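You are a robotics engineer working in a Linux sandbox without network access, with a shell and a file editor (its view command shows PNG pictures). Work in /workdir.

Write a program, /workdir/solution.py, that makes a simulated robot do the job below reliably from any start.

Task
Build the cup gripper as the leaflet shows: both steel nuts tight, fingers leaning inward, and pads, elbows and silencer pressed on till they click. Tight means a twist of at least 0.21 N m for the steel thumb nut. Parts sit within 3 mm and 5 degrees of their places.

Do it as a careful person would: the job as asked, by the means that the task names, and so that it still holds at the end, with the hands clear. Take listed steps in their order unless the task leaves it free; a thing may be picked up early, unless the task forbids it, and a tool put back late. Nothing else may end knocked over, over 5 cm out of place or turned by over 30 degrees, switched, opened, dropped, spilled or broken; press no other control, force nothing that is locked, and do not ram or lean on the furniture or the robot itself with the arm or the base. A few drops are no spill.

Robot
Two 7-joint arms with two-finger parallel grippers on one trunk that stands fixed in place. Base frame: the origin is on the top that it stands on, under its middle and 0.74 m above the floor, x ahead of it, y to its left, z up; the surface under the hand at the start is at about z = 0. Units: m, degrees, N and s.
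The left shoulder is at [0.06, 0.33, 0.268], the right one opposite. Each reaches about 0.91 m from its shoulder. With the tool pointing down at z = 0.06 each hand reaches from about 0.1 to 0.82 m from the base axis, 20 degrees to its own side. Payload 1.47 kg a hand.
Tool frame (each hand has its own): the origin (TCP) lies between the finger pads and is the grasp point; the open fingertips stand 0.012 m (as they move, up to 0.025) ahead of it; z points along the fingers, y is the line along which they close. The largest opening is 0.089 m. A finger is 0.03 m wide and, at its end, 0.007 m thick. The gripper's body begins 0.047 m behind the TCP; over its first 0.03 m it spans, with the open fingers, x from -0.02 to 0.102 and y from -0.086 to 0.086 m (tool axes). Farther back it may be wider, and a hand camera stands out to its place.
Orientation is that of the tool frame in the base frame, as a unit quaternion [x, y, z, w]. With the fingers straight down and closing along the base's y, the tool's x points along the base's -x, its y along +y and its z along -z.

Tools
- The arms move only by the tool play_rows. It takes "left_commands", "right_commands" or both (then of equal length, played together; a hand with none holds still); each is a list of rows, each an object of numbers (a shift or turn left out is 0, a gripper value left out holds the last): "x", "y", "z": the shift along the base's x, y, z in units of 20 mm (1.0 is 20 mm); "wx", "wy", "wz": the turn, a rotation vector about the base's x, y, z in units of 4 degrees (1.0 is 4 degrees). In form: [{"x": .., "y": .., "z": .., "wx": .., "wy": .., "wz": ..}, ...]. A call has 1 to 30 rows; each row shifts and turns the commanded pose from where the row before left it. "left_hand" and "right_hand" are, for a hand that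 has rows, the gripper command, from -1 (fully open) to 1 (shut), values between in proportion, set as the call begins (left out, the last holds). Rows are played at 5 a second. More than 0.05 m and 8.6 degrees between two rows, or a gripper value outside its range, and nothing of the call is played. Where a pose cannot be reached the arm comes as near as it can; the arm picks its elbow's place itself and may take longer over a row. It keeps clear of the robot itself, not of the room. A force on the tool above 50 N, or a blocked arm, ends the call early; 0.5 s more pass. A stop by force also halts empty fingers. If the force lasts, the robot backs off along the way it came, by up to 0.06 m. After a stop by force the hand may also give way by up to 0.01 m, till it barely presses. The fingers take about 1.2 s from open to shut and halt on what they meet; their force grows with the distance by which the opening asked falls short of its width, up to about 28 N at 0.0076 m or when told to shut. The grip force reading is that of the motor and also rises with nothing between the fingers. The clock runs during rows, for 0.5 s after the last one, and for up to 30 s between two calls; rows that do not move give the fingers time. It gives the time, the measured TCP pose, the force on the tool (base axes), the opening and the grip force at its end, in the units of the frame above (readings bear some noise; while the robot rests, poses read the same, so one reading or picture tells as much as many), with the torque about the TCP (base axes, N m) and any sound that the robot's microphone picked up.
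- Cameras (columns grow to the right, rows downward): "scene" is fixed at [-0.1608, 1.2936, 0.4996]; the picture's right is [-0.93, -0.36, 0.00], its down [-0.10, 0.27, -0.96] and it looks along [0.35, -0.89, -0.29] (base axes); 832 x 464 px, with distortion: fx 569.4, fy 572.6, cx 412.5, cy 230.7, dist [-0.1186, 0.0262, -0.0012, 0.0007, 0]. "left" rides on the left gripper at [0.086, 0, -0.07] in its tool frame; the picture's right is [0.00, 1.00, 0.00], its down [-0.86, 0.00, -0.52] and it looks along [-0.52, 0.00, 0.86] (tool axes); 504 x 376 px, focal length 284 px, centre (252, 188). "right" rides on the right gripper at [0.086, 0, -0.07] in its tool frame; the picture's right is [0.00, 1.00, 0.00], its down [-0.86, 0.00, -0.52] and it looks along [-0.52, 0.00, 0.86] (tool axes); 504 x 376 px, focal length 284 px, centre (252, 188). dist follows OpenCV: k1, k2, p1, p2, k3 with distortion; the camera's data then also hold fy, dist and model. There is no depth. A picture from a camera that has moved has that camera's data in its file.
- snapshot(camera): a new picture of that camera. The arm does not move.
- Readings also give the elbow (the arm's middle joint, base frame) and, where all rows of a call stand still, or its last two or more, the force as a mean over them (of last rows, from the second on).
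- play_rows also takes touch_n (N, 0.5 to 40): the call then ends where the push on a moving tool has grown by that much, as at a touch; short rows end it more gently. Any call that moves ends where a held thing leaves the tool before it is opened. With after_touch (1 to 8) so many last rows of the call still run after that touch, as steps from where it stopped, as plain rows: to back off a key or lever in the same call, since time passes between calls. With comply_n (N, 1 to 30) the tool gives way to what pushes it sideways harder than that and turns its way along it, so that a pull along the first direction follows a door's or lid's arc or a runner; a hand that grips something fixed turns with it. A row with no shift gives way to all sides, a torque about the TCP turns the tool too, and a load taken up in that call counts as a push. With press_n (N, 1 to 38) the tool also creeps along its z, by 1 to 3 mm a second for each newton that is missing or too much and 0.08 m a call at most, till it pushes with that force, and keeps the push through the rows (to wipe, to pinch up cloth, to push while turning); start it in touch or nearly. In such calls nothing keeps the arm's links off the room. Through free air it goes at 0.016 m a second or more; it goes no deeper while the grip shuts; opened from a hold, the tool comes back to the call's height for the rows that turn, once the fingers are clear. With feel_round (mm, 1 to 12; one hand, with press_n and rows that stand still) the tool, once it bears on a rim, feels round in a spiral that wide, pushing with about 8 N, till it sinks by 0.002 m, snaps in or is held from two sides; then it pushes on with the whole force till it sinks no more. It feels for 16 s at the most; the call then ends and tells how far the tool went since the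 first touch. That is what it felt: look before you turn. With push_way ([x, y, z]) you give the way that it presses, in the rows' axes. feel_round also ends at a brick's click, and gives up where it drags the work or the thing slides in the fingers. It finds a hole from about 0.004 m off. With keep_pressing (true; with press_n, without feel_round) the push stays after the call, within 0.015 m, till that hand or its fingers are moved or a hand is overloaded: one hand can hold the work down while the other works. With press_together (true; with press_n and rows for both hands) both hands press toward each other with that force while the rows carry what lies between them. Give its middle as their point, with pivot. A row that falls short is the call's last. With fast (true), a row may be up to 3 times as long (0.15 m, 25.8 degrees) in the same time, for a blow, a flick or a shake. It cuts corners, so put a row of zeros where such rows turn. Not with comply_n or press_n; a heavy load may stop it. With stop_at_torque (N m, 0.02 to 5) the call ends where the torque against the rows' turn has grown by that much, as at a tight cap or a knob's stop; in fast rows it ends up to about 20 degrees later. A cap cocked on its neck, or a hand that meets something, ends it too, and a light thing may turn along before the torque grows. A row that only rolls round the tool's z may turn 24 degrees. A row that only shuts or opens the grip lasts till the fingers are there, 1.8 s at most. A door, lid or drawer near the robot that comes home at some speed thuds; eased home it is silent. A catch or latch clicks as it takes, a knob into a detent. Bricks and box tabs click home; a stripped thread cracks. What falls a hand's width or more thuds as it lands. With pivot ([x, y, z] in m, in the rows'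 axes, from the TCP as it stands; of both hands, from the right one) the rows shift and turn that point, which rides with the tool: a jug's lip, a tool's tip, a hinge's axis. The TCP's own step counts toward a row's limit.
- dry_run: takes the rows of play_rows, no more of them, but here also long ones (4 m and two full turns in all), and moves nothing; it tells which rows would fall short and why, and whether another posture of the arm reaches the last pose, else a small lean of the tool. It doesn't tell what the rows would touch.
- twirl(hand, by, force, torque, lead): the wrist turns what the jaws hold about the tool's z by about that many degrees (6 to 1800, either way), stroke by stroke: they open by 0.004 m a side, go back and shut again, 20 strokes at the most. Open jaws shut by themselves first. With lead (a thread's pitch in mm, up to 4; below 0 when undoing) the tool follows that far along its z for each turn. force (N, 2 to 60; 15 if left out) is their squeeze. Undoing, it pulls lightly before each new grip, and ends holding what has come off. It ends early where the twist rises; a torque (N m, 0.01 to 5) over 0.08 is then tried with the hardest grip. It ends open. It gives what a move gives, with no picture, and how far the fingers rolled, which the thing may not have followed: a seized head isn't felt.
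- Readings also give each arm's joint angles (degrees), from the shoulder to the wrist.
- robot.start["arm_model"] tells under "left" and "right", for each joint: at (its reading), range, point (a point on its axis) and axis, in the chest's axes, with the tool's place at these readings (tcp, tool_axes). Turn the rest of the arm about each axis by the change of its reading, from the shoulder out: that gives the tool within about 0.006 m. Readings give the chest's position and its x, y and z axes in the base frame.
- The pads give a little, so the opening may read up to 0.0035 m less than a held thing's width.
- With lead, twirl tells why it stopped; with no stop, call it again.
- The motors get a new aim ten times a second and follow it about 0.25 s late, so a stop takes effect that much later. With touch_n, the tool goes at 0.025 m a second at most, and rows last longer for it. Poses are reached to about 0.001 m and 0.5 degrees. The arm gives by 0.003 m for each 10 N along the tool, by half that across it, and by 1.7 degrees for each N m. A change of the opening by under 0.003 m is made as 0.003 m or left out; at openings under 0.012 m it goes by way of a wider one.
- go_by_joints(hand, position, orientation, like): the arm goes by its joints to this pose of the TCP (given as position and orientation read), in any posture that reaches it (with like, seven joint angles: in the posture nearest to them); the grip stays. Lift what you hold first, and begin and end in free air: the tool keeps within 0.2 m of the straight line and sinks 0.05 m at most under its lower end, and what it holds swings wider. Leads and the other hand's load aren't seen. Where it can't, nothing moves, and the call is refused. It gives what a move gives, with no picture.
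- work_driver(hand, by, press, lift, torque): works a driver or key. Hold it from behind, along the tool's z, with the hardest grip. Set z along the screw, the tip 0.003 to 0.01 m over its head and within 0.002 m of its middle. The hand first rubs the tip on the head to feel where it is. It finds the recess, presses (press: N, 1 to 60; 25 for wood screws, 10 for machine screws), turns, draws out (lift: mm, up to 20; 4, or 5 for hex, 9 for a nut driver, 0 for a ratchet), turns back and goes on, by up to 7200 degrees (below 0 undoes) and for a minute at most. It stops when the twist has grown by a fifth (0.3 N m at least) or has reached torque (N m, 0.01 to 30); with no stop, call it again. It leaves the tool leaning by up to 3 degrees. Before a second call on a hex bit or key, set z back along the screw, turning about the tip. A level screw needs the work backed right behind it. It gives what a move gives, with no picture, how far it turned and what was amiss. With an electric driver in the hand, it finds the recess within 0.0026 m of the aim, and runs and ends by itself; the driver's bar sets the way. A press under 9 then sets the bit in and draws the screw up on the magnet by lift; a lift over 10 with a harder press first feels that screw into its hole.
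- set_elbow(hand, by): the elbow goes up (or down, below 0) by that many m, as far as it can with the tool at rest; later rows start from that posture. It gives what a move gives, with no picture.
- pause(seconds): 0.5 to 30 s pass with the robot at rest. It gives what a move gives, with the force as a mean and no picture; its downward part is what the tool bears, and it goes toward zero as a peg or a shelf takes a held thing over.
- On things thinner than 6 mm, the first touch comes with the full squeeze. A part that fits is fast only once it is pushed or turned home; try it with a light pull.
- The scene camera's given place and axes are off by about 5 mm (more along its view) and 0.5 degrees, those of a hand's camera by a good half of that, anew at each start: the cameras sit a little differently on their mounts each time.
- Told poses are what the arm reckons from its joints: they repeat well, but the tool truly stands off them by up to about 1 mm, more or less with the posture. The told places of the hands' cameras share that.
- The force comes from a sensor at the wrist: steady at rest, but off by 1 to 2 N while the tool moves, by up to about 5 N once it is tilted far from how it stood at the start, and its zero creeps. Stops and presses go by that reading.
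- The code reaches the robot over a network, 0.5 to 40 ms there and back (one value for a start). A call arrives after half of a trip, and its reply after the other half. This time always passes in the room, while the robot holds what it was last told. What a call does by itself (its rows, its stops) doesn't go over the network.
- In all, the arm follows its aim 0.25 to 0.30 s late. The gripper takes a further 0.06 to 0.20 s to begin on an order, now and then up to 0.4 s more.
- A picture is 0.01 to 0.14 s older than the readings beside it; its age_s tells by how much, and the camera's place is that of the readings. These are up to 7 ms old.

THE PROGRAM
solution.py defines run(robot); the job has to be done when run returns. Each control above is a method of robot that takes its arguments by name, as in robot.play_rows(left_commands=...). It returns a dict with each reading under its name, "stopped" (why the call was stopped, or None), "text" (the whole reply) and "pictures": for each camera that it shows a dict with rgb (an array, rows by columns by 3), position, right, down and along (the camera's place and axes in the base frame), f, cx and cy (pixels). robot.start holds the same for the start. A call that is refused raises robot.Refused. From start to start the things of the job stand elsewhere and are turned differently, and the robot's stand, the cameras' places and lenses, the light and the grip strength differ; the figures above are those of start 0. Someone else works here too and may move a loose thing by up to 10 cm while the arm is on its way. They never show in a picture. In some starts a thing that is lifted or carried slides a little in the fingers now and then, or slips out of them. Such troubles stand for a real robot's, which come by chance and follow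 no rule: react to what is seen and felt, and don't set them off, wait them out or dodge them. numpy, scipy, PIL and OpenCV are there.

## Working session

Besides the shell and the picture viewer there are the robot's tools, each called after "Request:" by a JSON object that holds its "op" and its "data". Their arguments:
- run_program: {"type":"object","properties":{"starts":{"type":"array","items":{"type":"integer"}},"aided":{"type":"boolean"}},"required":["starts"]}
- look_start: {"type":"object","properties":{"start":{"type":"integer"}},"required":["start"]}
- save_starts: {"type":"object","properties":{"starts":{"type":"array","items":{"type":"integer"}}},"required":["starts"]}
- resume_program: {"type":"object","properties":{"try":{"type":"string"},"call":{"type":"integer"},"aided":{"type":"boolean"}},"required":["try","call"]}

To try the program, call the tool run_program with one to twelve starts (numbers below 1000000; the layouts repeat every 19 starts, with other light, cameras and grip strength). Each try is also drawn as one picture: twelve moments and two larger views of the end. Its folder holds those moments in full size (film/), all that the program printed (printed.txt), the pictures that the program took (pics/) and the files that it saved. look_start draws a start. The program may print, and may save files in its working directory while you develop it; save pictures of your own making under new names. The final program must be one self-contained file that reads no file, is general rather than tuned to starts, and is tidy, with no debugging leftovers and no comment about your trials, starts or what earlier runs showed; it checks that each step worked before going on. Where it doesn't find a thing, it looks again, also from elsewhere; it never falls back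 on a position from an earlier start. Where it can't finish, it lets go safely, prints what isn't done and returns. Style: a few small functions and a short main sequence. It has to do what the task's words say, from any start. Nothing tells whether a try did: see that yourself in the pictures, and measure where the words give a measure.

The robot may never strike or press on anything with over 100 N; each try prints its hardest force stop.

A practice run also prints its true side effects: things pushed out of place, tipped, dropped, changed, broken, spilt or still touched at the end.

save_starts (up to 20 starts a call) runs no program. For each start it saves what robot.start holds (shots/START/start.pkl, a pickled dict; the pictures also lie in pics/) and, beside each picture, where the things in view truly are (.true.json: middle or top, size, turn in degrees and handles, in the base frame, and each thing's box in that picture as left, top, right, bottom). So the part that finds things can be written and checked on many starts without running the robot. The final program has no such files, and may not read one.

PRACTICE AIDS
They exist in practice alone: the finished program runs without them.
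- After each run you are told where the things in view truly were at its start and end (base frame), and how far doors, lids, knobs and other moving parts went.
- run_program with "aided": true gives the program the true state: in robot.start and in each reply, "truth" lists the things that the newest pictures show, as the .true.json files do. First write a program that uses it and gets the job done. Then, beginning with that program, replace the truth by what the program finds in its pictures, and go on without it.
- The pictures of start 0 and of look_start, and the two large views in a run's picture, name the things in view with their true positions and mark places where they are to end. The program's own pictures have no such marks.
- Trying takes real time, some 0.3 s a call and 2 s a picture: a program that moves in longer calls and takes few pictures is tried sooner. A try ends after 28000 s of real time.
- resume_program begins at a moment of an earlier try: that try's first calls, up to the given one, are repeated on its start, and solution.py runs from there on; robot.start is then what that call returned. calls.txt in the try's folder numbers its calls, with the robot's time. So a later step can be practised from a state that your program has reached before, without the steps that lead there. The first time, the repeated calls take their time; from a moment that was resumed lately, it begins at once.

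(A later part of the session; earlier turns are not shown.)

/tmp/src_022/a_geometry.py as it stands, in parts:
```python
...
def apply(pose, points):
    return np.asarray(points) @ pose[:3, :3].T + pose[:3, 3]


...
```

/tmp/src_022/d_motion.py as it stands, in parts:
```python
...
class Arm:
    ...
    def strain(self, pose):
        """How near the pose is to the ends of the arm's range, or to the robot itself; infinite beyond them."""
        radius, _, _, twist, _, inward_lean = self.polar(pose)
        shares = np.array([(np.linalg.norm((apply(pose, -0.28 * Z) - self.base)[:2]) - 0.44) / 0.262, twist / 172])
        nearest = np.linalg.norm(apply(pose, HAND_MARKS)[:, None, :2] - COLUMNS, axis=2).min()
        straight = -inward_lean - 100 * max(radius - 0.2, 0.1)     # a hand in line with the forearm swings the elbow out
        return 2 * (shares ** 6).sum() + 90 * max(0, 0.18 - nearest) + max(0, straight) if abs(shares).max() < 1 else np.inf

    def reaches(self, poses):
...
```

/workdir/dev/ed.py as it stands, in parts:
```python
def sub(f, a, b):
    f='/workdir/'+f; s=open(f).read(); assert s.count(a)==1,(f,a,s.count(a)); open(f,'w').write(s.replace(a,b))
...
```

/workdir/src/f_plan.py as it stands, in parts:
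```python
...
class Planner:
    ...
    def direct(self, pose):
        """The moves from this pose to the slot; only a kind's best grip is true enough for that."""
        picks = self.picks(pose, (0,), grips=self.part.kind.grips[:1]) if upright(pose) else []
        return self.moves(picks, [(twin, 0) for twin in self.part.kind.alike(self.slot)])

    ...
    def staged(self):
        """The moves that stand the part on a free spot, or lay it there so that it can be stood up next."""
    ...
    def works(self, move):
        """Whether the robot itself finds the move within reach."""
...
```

```bash
cd /workdir && cat src/e_bench.py src/f_plan.py
```

```text
# ---------------------------------------------------------------- keeping track of the bench

LOOKOUTS = [(0.40, -50, 0), (0.40, -18, 0), (0.40, 14, 0), (0.42, 44, 0), (0.42, 72, 0),
            (0.36, 70, 140), (0.34, 38, 140), (0.34, 5, 140), (0.34, -30, 140)]     # radius, azimuth, twist
LOOKALIKES = [PISTON], [PAD], [ELBOW], [JAW, NUT, SILENCER, FINGER]
MOUNT_PLAY = (0.3, 0.3, 0.3, 0.4, 0.4, 0.4)
IN_SEAT = (1, 1, 0.7, 0.2, 0.2, 1)
NEAR_SEAT = (2, 2, 2, 0.3, 0.3, 5)


def levelled(pose, z=0.0):
    return frame((*pose[:2, 3], z), heading(pose[:3, 0]) * Z)


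def cloud_of(gap, part=None, held=None):
    """Points on the hand and on what it holds, in the tool frame."""
    hand = hand_shape(gap).cloud
    return hand if part is None else np.r_[hand, apply(held, part.kind.shape.cloud)]


def fringe(things):
    """Heights to allow for to both sides of the job's parts, where others' things may stand unseen."""
    sides = [thing.middle[1] for thing in things if thing.kind is not LEAFLET]
    return np.float32(0.1) * ((CELLS[..., 1] < min(sides) - 0.065) | (CELLS[..., 1] > max(sides) + 0.065))


class Bench:
    """The two arms, and what is known of the things before them."""

    def __init__(self, robot):
        self.arms = [Arm(robot, 'left'), Arm(robot, 'right')]
        self.stand, self.things = Thing(STAND, np.eye(4)), []
        self.built = []        # the housing and the parts that sit on it, in order
        self.clutter = self.fringe = np.zeros(CELLS.shape[:2], 'float32')
        self.shunned = []      # where a hand has been in trouble
        self.surveys, self.stale = 0, True

    def loose(self, kind):
        return [part for part in of_kind(self.things, kind) if part not in self.built]

    def ground(self, without=None, stand=False):
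        things = [thing for thing in self.things + [self.stand] * stand if thing is not without]
        return Ground(things, self.clutter, self.fringe)

    def travel(self, arm, goal):
        cloud, arm.goal = cloud_of(round(arm.opening / MM), arm.load, arm.held), goal
        arm.go(*self.ground(arm.load).route(arm, arm.pose, goal, cloud))

    def park(self, arm):
        if arm.askew or not close(arm.pose, arm.home):
            with suppress(Trouble):
                self.travel(arm, arm.home)
            arm.go_home_by_joints()

    def look_round(self, arm):
        """Pictures from above all round the arm; each survey takes them from other places."""
        offset, views = (0, -14, -7)[self.surveys % 3], []
        arm.set_gap(FULL_GAP)
        for radius, azimuth, twist in LOOKOUTS:
            lookout = arm.unpolar((radius + offset / 400, (azimuth + offset) * arm.inward, 0.31, twist * arm.inward, 0, 0))
            arm.go(*arm.sweep([arm.pose, lookout @ spin(15, Y)]))
            views.append(arm.look())
        arm.go(*arm.sweep([arm.pose, arm.home]))
        return views

    def survey(self):
        """Looks over the whole bench, and finds the things that are not where they were known."""
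        for arm in self.arms:
            self.park(arm)
        rounds = [self.look_round(arm) for arm in self.arms]
        if not self.surveys:
            for views in rounds:
                aim_at_fingers(views)
        plan, known = Plan(rounds[0] + rounds[1]), [self.stand]
        self.surveys += 1
        if self.built:
            self.track_housing(best_views(plan.views, self.built[0].middle), 0.12)
        for thing in self.things:
            if thing in self.built or thing.kind is LEAFLET or self.confirm(thing, best_views(plan.views, thing.middle)):
                known.append(thing)
        for kinds in [HOUSING], [COVER]:
            discover(kinds, plan, known, False)
        if self.surveys == 1:
            refine({**dict.fromkeys(known[1:], ON_BENCH), **dict.fromkeys(self.arms, MOUNT_PLAY)}, plan.views)
            known += discover_leaflets(plan.views)
        for kinds in LOOKALIKES:
            discover(kinds, plan, known, self.surveys > 1)
        self.things, self.built = known[1:], self.built or of_kind(known, HOUSING)
        self.clutter, self.stale = plan.clutter(known), False
        if self.surveys == 1 and self.built:
            self.fringe = fringe(self.things)

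    def confirm(self, part, views):
        """Corrects a loose part's pose by the views; False if they do not show it there."""
        if not views:
            return False
        refine({part: ON_BENCH}, views, others=self.things)
        rival = search(part.kind, part.kind.downs + part.kind.tumbles, part.middle, part.kind.shape.radius, views)
        if support(rival, views) > support(part, views) * (1 if close(rival.pose, part.pose) else 1.15):
            part.pose, part.score = rival.pose, rival.score
        return credit(part, views, shade=1) > 0.17

    def put_housing(self, pose, was):
        """Gives the housing a new pose; what sits on it goes along."""
        for part in self.built[1:]:
            part.pose = pose @ inv(was) @ part.pose
        self.built[0].pose = pose

    def track_housing(self, views, span=0.012):
        """Corrects the housing's pose by the views, and searches within span if it has been shifted."""
        housing = self.built[0]
        known = levelled(housing.pose)
        for wide in False, True:
            start = self.seek_housing(known, views, span) if wide else known
            self.put_housing(start, housing.pose)
            refine({housing: ON_BENCH}, views, (5, 4, 3, 2, 2, 1.5), self.things)
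            self.put_housing(housing.pose, start)
            if housing.score > (0.25 if wide else 0.4):
                return
        self.put_housing(known, housing.pose)
        raise Trouble('the housing is not where it was')

    def seek_housing(self, known, views, span):
        """The pose within span at which the housing and what sits on it fit the views best."""
        step, tries = max(span / 24, 1.5 * MM), []
        shifts = lattice(span, span, 0, step=step)
        for yaw in np.arange(-span, span, step) * 500:
            self.put_housing(known @ spin(yaw), self.built[0].pose)
            matches = sum(view.match(part, shifts, step, self.things) for part in self.built for view in views)
            tries.append((matches.max(), shifted(known @ spin(yaw), shifts[matches.argmax()])))
        return max(tries, key=lambda fit: fit[0])[1]

    def track_load(self, arm, view):
        """Corrects the pose of the part in the fingers: it may have slid down, and an elbow may have turned."""
        part, slides, tries = arm.load, np.outer(np.arange(-12, 4, 0.5) * MM, Z), []
        play = 16 if part.kind is ELBOW else 0.1
        for yaw in np.arange(-play, play, 2):
            part.pose = arm.pose @ arm.held @ spin(yaw)
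            matches = view.match(part, slides, MM, self.things) - abs(slides[:, 2]) / 2
            tries.append((matches.max(), shifted(part.pose, slides[matches.argmax()])))
        part.pose = max(tries, key=lambda fit: fit[0])[1]
        refine({part: (0.1, 0.1, 1, 0.1, 0.1, play)}, [view], (3, 2, 1.5, 1.5), self.things)
        arm.held = inv(arm.pose) @ part.pose


# ---------------------------------------------------------------- choosing how to carry a part

@dataclass(eq=False)
class Hold:
    """A way to take a part."""
    tool: np.ndarray       # the tool's pose in the part's frame as the fingers shut
    held: np.ndarray       # the part's pose in the tool frame once they have
    width: float
    pitch: float           # the tool's lean about the line of closing; above 0 the camera is raised
    skew: float            # how far the fingers stand askew to the part
    cost: float

    @property
    def gap(self):
        return round(self.width + 14 + abs(self.skew) / 2)


@dataclass(eq=False)
class Move:
    arm: Arm
    hold: Hold
    target: np.ndarray     # where the part is to go
    cost: float


def upright(pose):
    return pose[2, 2] > 0.95


def tool_at(point, across, pitch, grip):
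    """The tool's pose with a point between its pads, as deep as the bench and the part allow."""
    sin, cos = np.sin(np.radians(pitch)), np.cos(np.radians(pitch))
    share = min(grip.depth, point[2] / MM - 1.5) / (15 * abs(sin) + grip.depth * cos)
    on_pad = (np.sign(-pitch) * 15 * (1 - share) * MM, 0, fingertip(grip.width * MM) - grip.depth * share * MM)
    return frame(point, (across - 90) * Z) @ DOWN @ spin(pitch, Y) @ frame(-np.array(on_pad))


def fouls(kind, held, width):
    """Whether a finger would meet the part anywhere but on the faces that it grips."""
    tips = np.array([(x, y, 0) for x in range(-15, 16, 5) for y in both(width / 2 + 1.5)]) * MM + fingertip(width * MM) * Z
    return kind.shape.entry(apply(inv(held), tips), apply(inv(held), tips - 0.04 * Z)).min() < 1


def holds(kind, pose, grips, pitches, skews):
    """The ways to take a part with fingers that close along a level line."""
    twins = kind.alike(pose)
    turns = [(0, 0)] if len(twins) > 2 else list(itertools.product((0, 180), skews))
    for twin, (rank, grip) in itertools.product(twins, enumerate(grips)):
        across, point = twin[:3, :3] @ grip.across, apply(twin, np.array(grip.point) * MM)
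        if abs(across[2]) < 0.22 and point[2] > 0.005:
            for pitch, (flip, skew) in itertools.product(pitches, turns):
                square, tool = (tool_at(point, heading(across) + flip + turn, pitch, grip) for turn in (0, skew))
                if not fouls(kind, inv(square) @ twin, grip.width):
                    cost = rank + abs(pitch) / 40 + abs(skew) / 6
                    yield Hold(inv(pose) @ tool, inv(square) @ twin, grip.width, pitch, skew, cost)


class Planner:
    """Finds the next move that brings a part to its slot, if need be by way of a free spot on the bench."""

    def __init__(self, bench, part, slot):
        self.bench, self.part, self.slot = bench, part, slot
        self.ground, self.efforts, self.takeable = bench.ground(part, stand=True), {}, {}

    def effort(self, arm, tool, gap):
        key = arm, (tool.round(3) + 0.0).tobytes(), gap
        if key not in self.efforts:
            strain = arm.strain(tool) + sum(6 for pose in self.bench.shunned if close(pose, tool))
            self.efforts[key] = strain + self.ground.crowding(arm, tool, gap) if strain < np.inf else strain
        return self.efforts[key]

    def picks(self, pose, pitches, skews=(0,), grips=None):
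        kind = self.part.kind
        for hold, arm in itertools.product(holds(kind, pose, grips or kind.grips, pitches, skews), self.bench.arms):
            cost = hold.cost + self.effort(arm, pose @ hold.tool, hold.gap)
            if cost < np.inf:
                yield Move(arm, hold, pose, cost)

    def moves(self, picks, targets):
        """The ways to go on from the picks to the targets, which come with their costs; the best first."""
        found = []
        for pick, (target, cost) in itertools.product(picks, targets):
            tool = target @ inv(pick.hold.held)
            cost += pick.cost + self.effort(pick.arm, tool, round(pick.hold.width + 12))
            if cost < np.inf:
                found.append(Move(pick.arm, pick.hold, target, cost))
        return sorted(found, key=lambda move: move.cost)

    def direct(self, pose):
        """The moves from this pose to the slot; only a kind's best grip is true enough for that."""
        picks = self.picks(pose, (0,), grips=self.part.kind.grips[:1]) if upright(pose) else []
        return self.moves(picks, [(twin, 0) for twin in self.part.kind.alike(self.slot)])

    @cached_property
    def spots(self):
        """Some places near the part that have room all round, with their costs."""
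        room = cv2.distanceTransform((self.ground.tops == 0).astype('uint8'), cv2.DIST_L2, 5) * CELL
        worth = np.minimum(room, 0.1) - 0.08 * np.linalg.norm(CELLS - self.part.middle, axis=2)
        reach = np.min([np.linalg.norm(CELLS - arm.base, axis=2) for arm in self.bench.arms], axis=0)
        worth[(room < self.part.kind.shape.radius + 0.015) | (abs(reach - 0.38) > 0.14) | (CELLS[..., 0] < 0.14)] = -1
        found = []
        while len(found) < 6 and worth.max() > -1:
            best = np.unravel_index(worth.argmax(), worth.shape)
            found.append((CELLS[best], 2 - 20 * worth[best]))
            worth[np.linalg.norm(CELLS - CELLS[best], axis=2) < 0.11] = -1
        return found

    def rests(self, down):
        """Poses on the free spots, each with what it would cost to go on: to the slot, or from lying to standing."""
        found = []
        for (spot, cost), yaw in itertools.product(self.spots, range(0, 360, 30)):
            pose = frame(spot, yaw * Z) @ self.part.kind.rest(down)
            onward = self.direct(pose) if upright(pose) else self.moves(self.picks(pose, (55, -35)), self.rightings(down))
            if onward:
                found.append((pose, cost + onward[0].cost))
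        return found

    @cached_property
    def stands(self):
        return self.rests(-Z)

    def rightings(self, down):
        """The stands; for a part that lies head down also those that a quarter turn reaches, to settle from."""
        down, rest = unit(np.array(down, float)), self.part.kind.rest
        if not 0.1 < down[2] < 0.95:
            return self.stands
        lean = inv(rest(-Z)) @ rest(down[2] * down - Z)
        return self.stands + [(pose @ lean, cost + 3) for pose, cost in self.stands]

    def staged(self):
        """The moves that stand the part on a free spot, or lay it there so that it can be stood up next."""
        pose, down = self.part.pose, -self.part.pose[2, :3]
        targets = list(self.rightings(down))
        if not upright(pose):
            targets += [(target, cost + 4 + 6 * len(self.part.stops)) for target, cost in self.rests(-X if down[2] > 0.95 else down)
                        if not any(close(target, stop) for stop in self.part.stops)]
        return self.moves(self.picks(pose, (0, 20, -20, 35, -35, 55), (0, 12, -12, 24, -24)), targets)

    def works(self, move):
        """Whether the robot itself finds the move within reach."""
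        arm, hold = move.arm, move.hold
        if self.takeable.get((arm, hold), 3) == 0:
            return False
        self.bench.park(next(other for other in self.bench.arms if other is not arm))
        ground, pick, place = self.bench.ground(self.part), self.part.pose @ hold.tool, move.target @ inv(hold.held)
        there = ground.route(arm, arm.pose, above(pick), cloud_of(hold.gap)) + [pick] * 3
        back = ground.route(arm, above(pick), arm.home, cloud_of(hold.gap))
        if (arm, hold) not in self.takeable and not arm.reaches(there + back):
            self.takeable[arm, hold] = 0
            return False
        self.takeable[arm, hold] = self.takeable.get((arm, hold), 3) - 1
        onward = ground.route(arm, above(pick), above(place), cloud_of(hold.gap, self.part, hold.held))
        return arm.reaches(there + onward + [place] * 3)


def above(pose, height=0.045):
    return shifted(pose, height * Z)


def choose_move(bench, parts, slot):
    """The part to take next, the move, and whether it ends in the slot."""
    for arm in bench.arms:
        if arm.askew:
            bench.park(arm)
    planners = [Planner(bench, part, slot) for part in parts]
    for final in True, False:
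        options = [(planner, move) for planner in planners
                   for move in (planner.direct(planner.part.pose) if final else planner.staged())]
        for planner, move in sorted(options, key=lambda option: option[1].cost):
            if planner.works(move):
                return planner.part, move, final
    raise Trouble(f'no arm can carry the {parts[0].kind.name}')
```

```bash
cd /workdir && cat src/g_job.py; cat dev/debug.py; cat dev/plan19.sh
```

```text
# ---------------------------------------------------------------- handling

def pick_up(bench, part, move):
    """Takes the part after a close look; False if it does not lie as the move was planned for."""
    arm, hold, planned = move.arm, move.hold, part.pose
    arm.set_gap(hold.gap)
    bench.travel(arm, above(part.pose @ hold.tool))
    if not bench.confirm(part, [arm.look()]):
        bench.things.remove(part)
        raise Trouble(f'the {part.kind.name} is not where it was')
    part.pose = min(part.kind.alike(part.pose), key=lambda twin: np.linalg.norm(turn_between(planned, twin)))
    if np.linalg.norm(part.pose[:3, 3] - planned[:3, 3]) > 0.005 or np.linalg.norm(turn_between(planned, part.pose)) > 9:
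        return False
    tool = part.pose @ hold.tool
    arm.go(above(tool, 0.035))
    if arm.sink(np.zeros(3), tool[:3, 3], (0.02, 0.008, 0), touch=5) and arm.pose[2, 3] > tool[2, 3] + 0.002:
        raise Trouble(f'the fingers met something on the way down to the {part.kind.name}')
    arm.set_gap(0)
    if not -5 < arm.opening / MM - hold.width < 3 + abs(hold.skew) / 2:
        raise Trouble(f'the fingers missed the {part.kind.name}')
    arm.load, arm.held, arm.origin = part, hold.held, tool @ hold.held
    if not hold.skew:
        arm.held = shifted(hold.held, (inv(arm.pose) @ tool)[:3, 3] * (1, 0, 1))
    arm.go(above(arm.pose))
    return True


def let_go(arm):
    """Opens the fingers a little, and lifts them off the part."""
    arm.set_gap(min(arm.opening / MM + 12, FULL_GAP))
    arm.load = None
    arm.go(above(arm.pose))


def set_down(bench, arm, target):
    part = arm.load
    bench.travel(arm, above(target @ inv(arm.held)))
    for heights, touch in ((0.02, 0.008), 4), (np.arange(0.006, -0.005, -0.002), 2):
        if arm.sink(arm.held[:3, 3], target[:3, 3], heights, touch):
            break
    part.pose, part.stops = levelled(target) if target[2, 2] > 0.6 else target, (*part.stops, target)
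    let_go(arm)


# ---------------------------------------------------------------- the job

@dataclass
class Step:
    name: str
    kind: Kind
    place: tuple           # in mm, in the housing's frame
    yaw: float = 0
    parent: int = 0        # what it sits on: 0 is the housing, 1 the part of the first step, and so on

    def ideal(self, bench):
        return bench.built[0].pose @ frame(np.array(self.place) * MM, self.yaw * Z)

    def slot(self, bench):
        """Where the part goes on; its parent may stand a little off its own place."""
        if not self.parent:
            return self.ideal(bench)
        return bench.built[self.parent].pose @ inv(STEPS[self.parent - 1].ideal(bench)) @ self.ideal(bench)


STEPS = [
    Step('piston', PISTON, (0, 0, 6)),
    Step('right jaw', JAW, (0, -44, 24), 90),
    Step('left jaw', JAW, (0, 44, 24), -90),
    Step('cover', COVER, (0, 0, 36)),
    Step('right nut', NUT, (0, -100, 48)),
    Step('left nut', NUT, (0, 100, 48)),
    Step('silencer', SILENCER, (-50.3, 0, 16)),
    Step('right elbow', ELBOW, (-50.3, -48.2, 16), 180),
    Step('left elbow', ELBOW, (-50.3, 48.2, 16), 180),
    Step('right finger', FINGER, (0, -44, 54), 90, parent=2),
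    Step('left finger', FINGER, (0, 44, 54), -90, parent=3),
    Step('right pad', PAD, (0, -33.8, 112), parent=10),
    Step('left pad', PAD, (0, 33.8, 112), parent=11),
]
PUSH_FITS = SILENCER, ELBOW, PAD
THREAD_PITCH = 1.25        # mm
NUT_TORQUE = 0.28          # N m; 0.21 counts as tight


def standoff(bench, arm, step):
    """How far the part in the fingers is above its seat."""
    return (arm.pose @ arm.held)[2, 3] - step.slot(bench)[2, 3]


def aim(bench, arm, step):
    """The step's slot, from a look at it and at the part in the fingers."""
    view = arm.look()
    bench.track_load(arm, view)
    bench.track_housing([view])
    if step.parent:
        refine({bench.built[step.parent]: IN_SEAT}, [view], others=bench.things)
    return step.slot(bench)


def is_on(bench, arm, step):
    """Whether the part in the fingers has gone into its slot; it may have slid, so the picture has the last word."""
    allowed = 0.011 if step.kind is NUT else 0.0035
    if standoff(bench, arm, step) > allowed:
        bench.track_load(arm, arm.look())
    return standoff(bench, arm, step) < allowed


def coax(bench, arm, step):
    """Pushes gently while the part makes headway, and feels round once it bears on a rim; True if it went on."""
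    stalls = 0
    while not is_on(bench, arm, step):
        if stalls == 2:
            return False
        height = arm.pose[2, 3]
        arm.play([], still=5, press_n=9, **(dict(feel_round=3) if stalls else {}))
        stalls = stalls + 1 if height - arm.pose[2, 3] < 0.0015 else 0
    return True


def engage(bench, arm, step, target):
    """Brings the part in the fingers down into its slot."""
    turn, arm.clicked = inv(step.slot(bench)) @ target, False
    rim = bench.ground(arm.load).dip(target, arm.load.kind.shape.cloud, 2)
    for _ in range(3):
        bench.travel(arm, above(target @ inv(arm.held), rim + 0.025))
        target = aim(bench, arm, step) @ turn
        arm.go(above(target @ inv(arm.held), rim + 0.02))
        arm.sink(arm.held[:3, 3], target[:3, 3], (rim + 0.012, rim + 0.006, rim + 0.002, -0.003))
        if coax(bench, arm, step):
            arm.load.pose = step.ideal(bench) @ turn
            return
        arm.go(above(arm.pose, rim + 0.02))
    raise Trouble(f'the {step.name} does not go on')


def screw_tight(bench, arm, step):
    """Turns the nut down till the twist rises at its seat; one that binds sooner is backed off and run on again."""
    for _ in range(8):
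        arm.reply = arm.robot.twirl(hand=arm.side, by=900, force=15, torque=NUT_TORQUE, lead=THREAD_PITCH)
        if 'torque asked' in str(arm.reply['stopped']):
            if standoff(bench, arm, step) < 0.004:
                return True
            arm.reply = arm.robot.twirl(hand=arm.side, by=-360, force=25, lead=-THREAD_PITCH)
    return False


def press(arm, forces):
    """Pushes down harder and harder till a click is heard, and gives way to what pushes the hand sideways."""
    for force in forces:
        if not arm.clicked:
            arm.play([shifted(arm.pose, arm.force * (1, 1, 0) * 0.15 * MM)], still=3, press_n=force)
    return arm.clicked


def click_home(arm):
    """Presses the part home; as it slides in the fingers under a hard push, the last of it is done from above."""
    if not press(arm, (9, 12, 15, 17, 19)):
        top = apply(arm.pose @ arm.held, arm.load.kind.shape.corners[:, 2].max() * Z)
        let_go(arm)
        arm.set_gap(0)
        arm.sink(fingertip(0) * Z, top, (0.012, 0.005, -0.005))
        press(arm, (12, 17, 22, 27, 33))
        arm.go(above(arm.pose, 0.03))
        arm.set_gap(35)
    return arm.clicked


def fasten(bench, arm, step):
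    """Makes the engaged part fast; False if it did not tighten or click."""
    if step.kind is NUT:
        return screw_tight(bench, arm, step)
    return step.kind not in PUSH_FITS or click_home(arm)


def release(bench, arm, step):
    """Lets go of a part that is on; the jaws tend to creep inward, so they are drawn back first."""
    if arm.load and (step.kind is JAW or step.parent):
        point, aside = arm.held[:3, 3], bench.built[0].pose[:3, 1] * np.sign(step.place[1]) * 0.6 * MM
        arm.sink(point, np.r_[step.ideal(bench)[:2, 3], apply(arm.pose, point)[2]] + aside, (0.0003, 0.0003))
    if arm.load:
        let_go(arm)


def sits_well(bench, arm, step):
    """Looks, if need be from two places, whether the part last put on is in its slot."""
    part = bench.built[-1]
    seat = inv(step.ideal(bench)) @ part.pose
    for retreat in (0, 0.04):
        lookout = above(step.ideal(bench) @ seat @ inv(arm.held) @ frame(-retreat * X), 0.045 + retreat)
        if not close(arm.pose, lookout) or retreat:
            bench.travel(arm, lookout)
        view = arm.look()
        bench.track_housing([view])
        part.pose = ideal = step.ideal(bench) @ seat
        refine({part: NEAR_SEAT}, [view], others=bench.things)
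        if part.score > 0.15 and np.linalg.norm((part.pose - ideal)[:3, 3]) < 0.003:
            return True
    return False


def recover(bench):
    """Empties the hands after a trouble, and parks them; a loose part still held goes back to where it lay."""
    bench.stale = True
    for arm in bench.arms:
        arm.play([], still=5)
        bench.shunned.append(arm.goal)
        if arm.load and arm.load not in bench.built:
            if arm.opening > 0.005:
                set_down(bench, arm, arm.origin)
            else:
                bench.things.remove(arm.load)
                arm.load = None
        if arm.load or arm.reply[arm.side + '_grip_force'] > 5:
            let_go(arm)
        bench.park(arm)


def fetch(bench, step):
    """Gets a part for the step into a hand that can put it on; returns that move."""
    for _ in range(10):
        if bench.stale or not bench.built or len(of_kind(bench.things, step.kind)) < step.kind.count:
            bench.survey()
            continue
        part, move, final = choose_move(bench, bench.loose(step.kind), step.slot(bench))
        if pick_up(bench, part, move):
            if final:
                return move
            set_down(bench, move.arm, move.target)
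    return None


def install(bench, step):
    """Does one step, and takes it up again after a trouble; False if it cannot be done."""
    fast = None
    for _ in range(8):
        try:
            if fast is None:
                move = fetch(bench, step)
                if not move:
                    return False
                engage(bench, move.arm, step, move.target)
                bench.built.append(move.arm.load)
                fast = fasten(bench, move.arm, step)
                release(bench, move.arm, step)
            if bench.stale:
                bench.survey()
            return fast and sits_well(bench, move.arm, step)
        except Trouble as trouble:
            print(f'{step.name}: {trouble}')
            recover(bench)
    return False


def run(robot):
    bench, todo = Bench(robot), list(STEPS)
    try:
        while todo and install(bench, todo[0]):
            todo.pop(0)
        for arm in bench.arms:
            bench.park(arm)
    except (Trouble, robot.Refused) as trouble:
        print(f'Giving up: {trouble}')
    print('Not done: ' + ', '.join(step.name for step in todo) if todo else 'The gripper is built.')


# ---- development instrumentation (never part of the final program)
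import pickle as _pk, time as _time, traceback as _tb
_LOG = open('log.txt', 'w', buffering=1); _ST = dict(n=0, robot=None, bench=None, pending=None, t=0, dry=0, truth=None)
np.set_printoptions(precision=1, suppress=True, linewidth=200)
def _log(*a): print(f"[{_ST['t']:6.1f} c{_ST.get('calls',0)}]", *a, file=_LOG)
def _draw(v, things):
    k = 2; a = cv2.resize(v.rgb[:, :, ::-1], None, fx=k, fy=k, interpolation=cv2.INTER_CUBIC); a = (255 * a.clip(0, 1) ** 0.7).astype('uint8')
    for t in things:
        if t.kind in (LEAFLET, STAND): continue
        for p in v.outline(t, things)[1]:
            if abs(p).max() < 2000: cv2.circle(a, tuple(int(q) for q in ((p + 0.5) * k - 0.5) * 16), 10, (0, 0, 255), -1, cv2.LINE_AA, 4)
    return a
def _flush():
    if _ST['pending']:
        n, v, raw = _ST['pending']; _ST['pending'] = None; b = _ST['bench']
        if v.tool[2, 3] < 0.29: cv2.imwrite(f'v{n:03d}.jpg', _draw(v, b.things), [1, 88])
        raw.update(things=[(t.kind.name, t.pose, t.score) for t in b.things], built=[b.things.index(t) for t in b.built if t in b.things], mount=v.arm.mount, held_after=v.arm.held)
        _pk.dump(raw, open(f'v{n:03d}.pkl', 'wb'))
class _Spy:
    def __init__(s, r): s._r = r; s.start = r.start; s.Refused = r.Refused
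    def __getattr__(s, name):
        def call(**kw):
            if name != 'dry_run': _flush()
            else: _ST['dry'] += 1
            rep = getattr(s._r, name)(**kw); _ST['t'] = rep.get('time_s', _ST['t']); _ST['calls'] = _ST.get('calls', 0) + 1
            if name == 'snapshot': _ST['pic'] = rep['pictures'][kw['camera']]; _ST['truth'] = rep.get('truth')
            for sd in 'left', 'right':
                if sd + '_elbow' in rep and name != 'dry_run' and (sd + '_commands' in kw or kw.get('hand') == sd):
                    if rep[sd + '_elbow'][2] < 0.42 and rep[sd + '_joint angles'][1] < -30 and rep['time_s'] > _ST.get('el', 0) + 5: _ST['el'] = rep['time_s']; _log('    ELBOW', name, sd, rep[sd + '_elbow'], rep[sd + '_joint angles'])
            opts = {k: v for k, v in kw.items() if not k.endswith(('commands', '_hand'))}
            extra = [l for l in rep['text'].split('\n') if not l.startswith(('time_s', 'left_', 'right_', 'chest', 'head pan', 'left joints', 'right joints', 'truth', 'hardest press', 'stops so far'))]
            if name not in ('dry_run', 'snapshot', 'go_by_joints') and (set(opts) - {'touch_n'} or rep['stopped'] or extra):
                side = kw.get('hand') or ('left' if 'left_commands' in kw else 'right')
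                _log('   ', name, opts if name != 'twirl' else '', 'pos', np.array(rep[side + '_position']) * 1000, 'F', rep[side + '_wrist_force'], *(['M', rep[side + '_moment']] if name == 'twirl' else []), 'open', rep[side + '_opening'], '|', ' / '.join(extra)[:420])
            return rep
        return call
_look = Arm.look
def _look2(arm):
    v = _look(arm); _ST['n'] += 1
    _ST['pending'] = (_ST['n'], v, dict(side=arm.side, pic=_ST['pic'], tool=v.tool, opening=arm.opening, truth=_ST['truth'], held=arm.held if arm.load else None, load=arm.load and arm.load.kind.name))
    return v
Arm.look = _look2
def _wrap(owner, name, before=None, after=None):
    get, put = (owner.get, owner.__setitem__) if isinstance(owner, dict) else (lambda n: getattr(owner, n), lambda n, f: setattr(owner, n, f))
    f = get(name)
    if f is None: return
    def g(*a, **k):
        memo = before(*a, **k) if before else None
        try: out = f(*a, **k)
        except Trouble as e: _log('TROUBLE in', name, e); raise
        after and after(memo, out, *a, **k); return out
    put(name, g)
def _d(a, b): return f'{(b[:3,3]-a[:3,3])*1000} {turn_between(a,b)}'
G = globals()
_wrap(Bench, '__init__', after=lambda m, o, b, r: _ST.update(bench=b))
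_wrap(Bench, 'survey', after=lambda m, o, b: _log('survey', ' '.join(f'{t.kind.name[:4]}({t.middle[0]*1000:.0f},{t.middle[1]*1000:.0f} {t.score:.2f})' for t in b.things if t not in b.built[1:])))
_wrap(Bench, 'confirm', lambda b, p, v, **k: p.pose, lambda m, o, b, p, v, **k: len(v) <= 2 and _log(f"  v{_ST['n']} confirm", p.kind.name, o, f'{p.score:.2f}', _d(m, p.pose)))
_wrap(Bench, 'track_housing', lambda b, *a: b.built[0].pose, lambda m, o, b, *a: _log(f"  v{_ST['n']} housing {b.built[0].score:.2f}", _d(m, b.built[0].pose), f'z {b.built[0].pose[2,3]*1000:.1f}'))
_wrap(G, 'is_on', after=lambda m, o, b, a, s: _log('  is_on', o, (a.pose @ a.held - s.slot(b))[:3, 3] * 1000))
_wrap(G, 'let_go', lambda a: a.load and _log('  release', (a.pose @ a.held - a.load.pose)[:3, 3] * 1000, np.array(a.reply[a.side + '_joint angles']).round().astype(int), 'elbow'))
_wrap(Bench, 'seek_housing', after=lambda *a: _log('  SEEK housing'))
_wrap(Bench, 'track_load', lambda b, a, v: a.held, lambda m, o, b, a, v: _log(f"  v{_ST['n']} load {a.load.score:.2f}", _d(m, a.held)))
_wrap(G, 'choose_move', lambda *a: (_time.process_time(), _ST['dry']), lambda m, o, *a: _log('move', o[0].kind.name, o[0].middle * 1000, o[1].arm.side, 'FINAL' if o[2] else f'stage {o[1].target[:3,3]*1000} up={upright(o[1].target)}', f'w{o[1].hold.width} pitch {o[1].hold.pitch} skew {o[1].hold.skew} cost {o[1].cost:.1f}', 'pick', o[1].arm.polar(o[0].pose @ o[1].hold.tool) * [1000, 1, 1000, 1, 1, 1], 'place', o[1].arm.polar(o[1].target @ inv(o[1].hold.held)) * [1000, 1, 1000, 1, 1, 1], f"{_time.process_time()-m[0]:.0f}s {_ST['dry']-m[1]} dry"))
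_wrap(G, 'pick_up', after=lambda m, o, b, p, mv: _log('  picked', o, f'opening {mv.arm.opening*1000:.1f}', np.array(mv.arm.reply[mv.arm.side + '_joint angles']).round().astype(int), 'elbow'))
_wrap(G, 'aim', after=lambda m, o, b, a, s: _log('  seat', o[:3, 3] * 1000, f'parent {b.built[s.parent].score:.2f}'))
_wrap(G, 'install', lambda b, s: _log('=====', s.name), lambda m, o, b, s: _log('  done', o, s.name, *([f'{b.built[-1].score:.2f}', (b.built[-1].pose - s.ideal(b))[:3, 3] * 1000, f'yaw {(turn_between(s.ideal(b), b.built[-1].pose)[2] + 90) % 180 - 90:.1f}' if s.kind.sweep else ''] if b.built else [])))
for _n in ('engage', 'set_down', 'recover'): _wrap(G, _n)
_run = run
def run(robot):
    try: _run(_Spy(robot))
    except Exception: _log(_tb.format_exc()); print(_tb.format_exc()[-150:])
    _flush()
#!/bin/bash
cd /workdir; export OMP_NUM_THREADS=1 OPENBLAS_NUM_THREADS=1
(python dev/t16.py 22 0 2 20 23 24 25 26 27 > /tmp/a.txt 2>&1 &  python dev/t16.py 28 29 30 31 32 33 34 35 36 37 > /tmp/b.txt 2>&1; wait); cat /tmp/a.txt /tmp/b.txt | grep -v FINAL | awk '/^start/ {printf "\n%s:", $2; next} /!!/ {printf " FAIL %s;", $0; next} {s=$0; sub(/\[[^]]*\] \[[^]]*\] [0-9]+s$/,"",s); gsub(/ +/," ",s); sub(/stage \[[^]]*\]/,"",s); sub(/right |left /,"",s); sub(/True/,"U",s); sub(/False/,"L",s); sub(/ w.* c/,"",s); sub(/ [lr] /,"",s); printf "%s;", s}' | sed 's/  */ /g'
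```

```bash
cd /workdir && cp -r src /tmp/src_024 && cat dev/t16.py | head -50 && cat dev/t12.py | head -40
```

```text
import sys,glob,pickle,time; sys.path.insert(0,'/workdir/dev')
src=open('/workdir/dev/off.py').read().replace('[a-c]_','[a-z]_'); exec(src)
class Fake:
    class Refused(Exception): pass
    def __init__(s): s.start=load('/workdir/shots/0/start.pkl')
    def dry_run(s,**k): return {'text':'ok'}
def put(arm,pose):
    arm.reply=dict(arm.reply); arm.reply[arm.side+'_position']=pose[:3,3]; arm.reply[arm.side+'_orientation']=Rotation.from_matrix(pose[:3,:3]).as_quat()
Arm.askew=False
Arm.go_home_by_joints=lambda a:0
Arm.go=lambda arm,*p,**k: put(arm,p[-1])
for s in map(int,sys.argv[1:]):
    b=Bench(Fake()); b.things=true_things(truth(load(surveys()[s]))); b.built=of_kind(b.things,HOUSING); b.fringe=fringe(b.things); print('start',s)
    for a in b.arms: put(a,a.home)
    for step in STEPS:
        for k in range(4):
            t=time.time()
            try: part,mv,final=choose_move(b,b.loose(step.kind),step.slot(b))
            except Trouble as e: print('  !!',e); break
            f=lambda p:(mv.arm.polar(p)*[1000,1,1000,1,1,1])[:4].round().astype(int)
            (not final or mv.cost>3.5) and print(f'  {step.name:13s}',mv.arm.side[0],'FINAL' if final else f'stage {(mv.target[:2,3]*1000).round()} {upright(mv.target)}',f'w{mv.hold.width} p{mv.hold.pitch} s{mv.hold.skew} c{mv.cost:.1f}',f(part.pose@mv.hold.tool),f(mv.target@inv(mv.hold.held)),f'{time.time()-t:.0f}s')
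            part.pose=mv.target; part.stops+=(mv.target,)
            if final: b.built.append(part); break
from off import *
for s in list(surveys())[int(sys.argv[1])::2]:
    t0=time.time(); V,T=get(s); plan=Plan(V); known=[Thing(STAND,np.eye(4))]; out=[]
    for ks in ([HOUSING],[COVER],[LEAFLET],[PISTON],[PAD],[ELBOW],[JAW,NUT,SILENCER,FINGER]):
        F=[]; t1=time.time()
        if ks[0] is LEAFLET:
            for y in (-0.45,0,0.45):
                spot=np.array([0.6,y,0.1]); vs=[v for v in V if v.scale(spot)>450]
                F.append((search(LEAFLET,spot,0.24,vs),1,vs))
            print('leaflet',time.time()-t1)
        else:
          for spot,level in plan.spots(ks[0],known)[:2*sum(k.count for k in ks)+4]:
            vs=best_views(V,spot)
            if vs:
                fits=[search(k,spot,0.0225,vs) for k in ks]
                F.append((max(fits,key=lambda t:support(t,vs)),level,vs))
        for n,(f,level,vs) in enumerate(F):
            m=[t for t in T if t.kind is f.kind and np.linalg.norm((t.middle-f.middle)[:2])<0.006]
            sup=support(f,vs)/len(vs)*1000
            if m: T.remove(m[0]); known.append(f)
            out.append(dict(s=s,kind=f.kind.name,n=n,ok=bool(m),score=f.score,credit=credit(f,vs),level=level,sup=sup,nv=len(vs),at=f.middle,pose=f.pose))
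        if ks[0] is COVER:
            sl=(0.3,0.3,0.3,0.4,0.4,0.4)
            refine({known[1]:ON_BENCH,known[2]:ON_BENCH,V[0].arm:sl,V[9].arm:sl},V)
    pickle.dump(out,open(f'/tmp/det{s}.pkl','wb'))
    cv2.imwrite(f'/tmp/cl{s}.png',cv2.applyColorMap((np.maximum(plan.clutter(known),heights(known))*1500).clip(0,255).astype('uint8'),cv2.COLORMAP_JET)[::-1,::-1])
    print(s,f'{time.time()-t0:.0f}s MISSED',[t.kind.name for t in T],flush=True)
```

```bash
cd /workdir && cat > /tmp/e1.py <<'EOF'
exec(open('/workdir/dev/ed.py').read())
sub('d_motion.py', """        return 2 * (shares ** 6).sum() + 90 * max(0, 0.18 - nearest) + max(0, straight) if abs(shares).max() < 1 else np.inf
""", """        if abs(shares).max() >= 1:
            return np.inf
        return 2 * (shares ** 6).sum() + max(0, straight, 90 * (0.18 - nearest), 300 * (0.2 - reach))
""")
sub('d_motion.py', """        shares = np.array([(np.linalg.norm((apply(pose, -0.28 * Z) - self.base)[:2]) - 0.44) / 0.262, twist / 172])
""", """        reach = np.linalg.norm((apply(pose, -0.28 * Z) - self.base)[:2])     # of the wrist
        shares = np.array([(reach - 0.44) / 0.262, twist / 172])
""")
sub('f_plan.py', """    for final in True, False:
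        options = [(planner, move) for planner in planners
                   for move in (planner.direct(planner.part.pose) if final else planner.staged())]
        for planner, move in sorted(options, key=lambda option: option[1].cost):
            if planner.works(move):
                return planner.part, move, final
""", """    options = [(planner, move, True) for planner in planners for move in planner.direct(planner.part.pose)]
    for worst in 5, np.inf:
        if worst == np.inf:
            options += [(planner, move, False) for planner in planners for move in planner.staged()]
        for planner, move, final in sorted(options, key=lambda option: option[1].cost):
            if move.cost < worst and planner.works(move):
                return planner.part, move, final
""")
EOF
cat dev/ed.py; python /tmp/e1.py; cat dev/off.py | head -60; time dev/plan19.sh
```

```text
def sub(f, a, b):
    f='/workdir/'+f; s=open(f).read(); assert s.count(a)==1,(f,a,s.count(a)); open(f,'w').write(s.replace(a,b))
def cut(f, a, b, new):
    f='/workdir/'+f; s=open(f).read(); i=s.index(a); j=s.index(b,i) if b else len(s); open(f,'w').write(s[:i]+new+s[j:])
import sys,glob,pickle,time; sys.path.insert(0,'/workdir/dev')
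exec(''.join(open(f).read() for f in sorted(glob.glob('/workdir/src/[a-c]_*.py'))))
from data import surveys,truth
from vis import grid,load
NOM=np.eye(4); NOM[:3,:3]=Rotation.from_matrix(np.c_[[0,1,0],[-0.8551,0,-0.5184],[-0.5184,0,0.8551]]).as_matrix(); NOM[:3,3]=[0.086,0,-0.07]
class FakeArm:
    def __init__(s,side): s.side=side; s.mount=NOM.copy()
NAMES={'wedge piston':PISTON,'sliding jaw':JAW,'cup finger':FINGER,'guide cover':COVER,'finger pad':PAD,'steel thumb nut':NUT,'air elbow':ELBOW,'air silencer':SILENCER,'gripper housing':HOUSING,'gripper leaflet':LEAFLET}
def true_things(T):
    out=[]
    for t in T:
        k=NAMES.get(t['name'])
        if k:
            yaw=t['yaw']+{JAW:180,FINGER:180,HOUSING:90,LEAFLET:90,COVER:90}.get(k,0)
            out.append(Thing(k,frame([*t['centre'][:2],0],(0,0,yaw))@k.rest(k.downs[0])))
    return out
def get(s):
    V=load(surveys()[s]); arms={k:FakeArm(k) for k in ('left','right')}; views=[]
    for v in V:
        a=arms[v['side']]; a.pose=v['tool']; a.opening=v['opening']; views.append(View(a,v['pic']))
    aim_at_fingers(views[:9]); aim_at_fingers(views[9:])
    return views,true_things(truth(V))
def draw(v,things,k=2,box=None):
    a=cv2.resize(v.rgb[:,:,::-1],None,fx=k,fy=k,interpolation=cv2.INTER_CUBIC); a=(255*a.clip(0,1)**0.7).astype('uint8')
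    for t in things:
        for p in v.outline(t)[1]:
            if abs(p).max()<2000: cv2.circle(a,tuple(int(q) for q in ((p+0.5)*k-0.5)*16),12,(0,0,255),-1,cv2.LINE_AA,4)
    return a
np.set_printoptions(precision=2,suppress=True,linewidth=200)

22: nut U5.7 ; silencer U7.1 ; elbow U6.1 ; elbow L12.6 ; elbow U5.8 ;
0: silencer L9.9 ; silencer U5.0 ; elbow L12.3 ; elbow U5.8 ; elbow L13.4 ; elbow U5.8 ;
2: nut U1.3 ; silencer U7.2 ; elbow U8.0 ; elbow U10.5 ;
20: silencer U7.2 ; elbow L12.9 ; elbow U5.7 ; elbow L15.4 ; elbow U5.6 ; pad U7.0 ;
23: jaw U1.3 ; jaw U2.5 ; silencer U7.7 ; elbow L11.3 ; elbow U5.9 ; elbow L18.4 ; elbow U6.0 ;
24: silencer U7.5 ; elbow L11.7 ; elbow U5.4 ; elbow L12.3 ; elbow U5.6 ;
25: silencer U9.9 ; elbow L11.5 ; elbow U5.7 ; elbow L15.5 ; elbow U5.8 ;
26: jaw U3.5 ; silencer L12.0 ; silencer U4.0 ; elbow U5.8 ; elbow L10.9 ; elbow U5.5 ;
27: silencer L9.7 ; silencer U4.4 ; elbow U8.6 ; elbow L11.4 ; elbow U6.1 ;
28: silencer U7.1 ; elbow L11.3 ; elbow U5.6 ; elbow L15.1 ; elbow U5.6 ;
29: FAIL !! no arm can carry the silencer; elbow L12.0 ; elbow U5.9 ; elbow L13.2 ; elbow U5.8 ; finger U1.4 ; finger U4.7 ;
30: jaw U4.1 ; jaw U6.6 ; silencer U4.4 ; elbow U9.3 ; elbow L11.3 ; elbow U5.6 ;
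31: silencer U4.8 ; elbow U9.0 ; elbow L11.0 ; elbow U5.7 ;
32: silencer U4.2 ; elbow U7.1 ; elbow L23.8 ; elbow U5.7 ; finger U13.7 ;
33: silencer L10.9 ; silencer U4.1 ; elbow U6.5 ; elbow L10.9 ; elbow U5.5 ;
34: silencer L8.3 ; silencer U4.2 ; elbow U6.9 ; elbow U10.8 ;
35: jaw U4.2 ; jaw U4.5 ; silencer L22.1 ; silencer U4.1 ; elbow U9.1 ; elbow L11.9 ; elbow U6.1 ;
36: silencer L9.3 ; silencer U4.4 ; elbow L11.5 ; elbow U5.7 ; elbow L19.7 ; elbow U5.6 ; pad U9.1 ;
37: silencer L8.5 ; silencer U4.2 ; elbow L12.0 ; elbow U5.5 ; elbow U13.1 ;Traceback (most recent call last):
  File "/tmp/e1.py", line 2, in <module>
    sub('d_motion.py', """        return 2 * (shares ** 6).sum() + 90 * max(0, 0.18 - nearest) + max(0, straight) if abs(shares).max() < 1 else np.inf
    ~~~^^^^^^^^^^^^^^^^^^^^^^^^^^^^^^^^^^^^^^^^^^^^^^^^^^^^^^^^^^^^^^^^^^^^^^^^^^^^^^^^^^^^^^^^^^^^^^^^^^^^^^^^^^^^^^^^^^^^^^^^^^^^^^^^^^^^^^^^^^^^^^^
    """, """        if abs(shares).max() >= 1:
    ^^^^^^^^^^^^^^^^^^^^^^^^^^^^^^^^^^^^^^^^^^
                return np.inf
                ^^^^^^^^^^^^^
            return 2 * (shares ** 6).sum() + max(0, straight, 90 * (0.18 - nearest), 300 * (0.2 - reach))
            ^^^^^^^^^^^^^^^^^^^^^^^^^^^^^^^^^^^^^^^^^^^^^^^^^^^^^^^^^^^^^^^^^^^^^^^^^^^^^^^^^^^^^^^^^^^^^
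    """)
    ^^^^
  File "<string>", line 2, in sub
FileNotFoundError: [Errno 2] No such file or directory: '/workdir/d_motion.py'

real	2m36.568s
user	4m55.739s
sys	0m2.748s
```

```bash
cd /workdir && sed -i "s#sub('d_motion.py'#sub('src/d_motion.py'#; s#sub('f_plan.py'#sub('src/f_plan.py'#" /tmp/e1.py && python /tmp/e1.py; grep -A3 "skew -\?36" runs/*/log.txt | cut -c1-260 | head -30; ls -d runs/*start29
```

```text
runs/018_start29/log.txt:[ 781.6 c266] move silencer [107.3  15.7  10. ] left stage [385.    0.4  10. ] up=False w20 pitch -20 skew -36 cost 25.3 pick [320.5 -81.6  30.6 103.2 -19.5  -4.6] place [443.2 -44.7  30.6 -15.3   5.3  19.3] 2s 2 dry
runs/018_start29/log.txt-[ 802.0 c271]   v57 confirm silencer True 0.66 [ 0.4 -0.1 -0.1] [-0.   0.  -0.5]
runs/018_start29/log.txt-[ 810.8 c278]   picked True opening 19.5
runs/018_start29/log.txt-[ 824.3 c286]     play_rows {'touch_n': 2} pos [375.   18.2  30.2] F [0.7, 0.1, 0.3] open 0.0195 | stopped in row 2 (left hand): the force on the tool changed by as much as was asked; the commanded pose now lies on the row's line, as f
--
runs/021_start29/log.txt:[ 696.2 c220] move silencer [107.3  15.8  10.1] right stage [385.    0.4  10. ] up=False w20 pitch -20 skew -36 cost 23.5 pick [346.2  82.2  30.7 -60.5  17.4   9.9] place [ 469.3   47.9   30.6 -107.9   19.    -6.1] 2s 2 dry
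runs/021_start29/log.txt-[ 705.2 c224]   v38 confirm silencer True 0.55 [ 0.6 -0.1 -0.1] [-0.   0.  -0.6]
runs/021_start29/log.txt-[ 713.9 c231]   picked True opening 19.5 [ 36   2  38 143  19  50  38] drift 20
runs/021_start29/log.txt-[ 728.6 c239]     play_rows {'touch_n': 2} pos [374.9  17.6  31. ] F [-0.3, 0.3, 0.5] open 0.0195 | stopped in row 2 (right hand): the force on the tool changed by as much as was asked; the commanded pose now lies on the row's line, as
--
runs/021_start35/log.txt:[ 870.7 c323] move silencer [ 83.9 216.6  10.3] left stage [370. 212.  10.] up=False w20 pitch -35 skew 36 cost 20.4 pick [118.7 -76.9  31.3  -0.1   0.1  35. ] place [337.7 -23.4  31.1 113.4 -32.1 -13.9] 2s 2 dry
runs/021_start35/log.txt-[ 881.2 c327]   v61 confirm silencer True 0.52 [-0.1 -0.7  0. ] [-0.   0.   0.9]
runs/021_start35/log.txt-[ 889.8 c334]   picked True opening 19.9 [ 64 -22  14 167   5  70  -4] drift 2
runs/021_start35/log.txt-[ 911.0 c343]     play_rows {'touch_n': 2} pos [370.1 196.5  31.6] F [0.9, 0.6, 0.5] open 0.0199 | stopped in row 2 (left hand): the force on the tool changed by as much as was asked; the commanded pose now lies on the row's line, as f
--
runs/022_start32/log.txt:[1374.7 c574] move finger [ 85.7 -30.6  37.9] left stage [260.7 200.8   0. ] up=True w16 pitch -35 skew 36 cost 13.4 pick [361.5 -83.9  79.1  55.3 -28.8  19.9] place [249.2 -33.9  79.1 -86.1  34.9   2.4] 1s 2 dry
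runs/022_start32/log.txt-[1388.9 c579]   v80 confirm finger True 0.68 [ 0.8 -1.8 -0.1] [-0.1  0.1  0.4]
runs/022_start32/log.txt-[1399.5 c586]   picked True opening 16.4 [ 54   9  17 126  22  73  31] elbow
runs/022_start32/log.txt-[1411.2 c590]     play_rows {'touch_n': 4} pos [266.3 192.1  90. ] F [1.3, -1.9, 0.5] open 0.008 | stopped in row 5 (left hand): the force on the tool changed by as much as was asked; the commanded pose now lies on the row's line, as f
--
runs/022_start35/log.txt:[ 807.6 c289] move silencer [ 83.3 216.1  10.1] left stage [385.   70.4  10. ] up=False w20 pitch -35 skew 36 cost 21.7 pick [119.  -77.3  31.1   0.5  -0.3  35. ] place [401.2 -37.8  31.1 -22.2  13.2  32.4] 2s 2 dry
runs/022_start35/log.txt-[ 818.0 c293]   v41 confirm silencer True 0.56 [ 0.3 -0.   0.2] [-0.   0.   0.6]
runs/022_start35/log.txt-[ 828.0 c300]   picked True opening 19.9 [ 60 -23  18 167   7  70  -6] elbow
runs/022_start35/log.txt-[ 843.5 c308]     play_rows {'touch_n': 2} pos [376.9  84.2  31. ] F [0.5, -0.2, 0.9] open 0.0199 | stopped in row 2 (left hand): the force on the tool changed by as much as was asked; the commanded pose now lies on the row's line, as 
--
runs/024_start24/log.txt:[1237.6 c583] move elbow [270.2 257.2   7.3] left stage [410. 270.   0.] up=True w25 pitch 55 skew 36 cost 12.2 pick [ 236.1  -16.9   28.1 -137.5  -37.1   40.6] place [359.  -12.9  31.  -66.3  32.1  14.1] 2s 2 dry
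runs/024_start24/log.txt-[1248.8 c587]   v88 confirm elbow True 0.70 [ 0.6 -0.5  0.1] [-0.   0.   0.7]
runs/024_start24/log.txt-[1256.6 c593] TROUBLE in pick_up the fingers missed the elbow
runs/024_start24/log.txt-[1354.4 c645]   v106 housing 0.48 [ 0.2 -0.1 -0.5] [ 0.1  0.  -0.1] z 0.1
runs/009_start29
runs/018_start29
runs/021_start29
```

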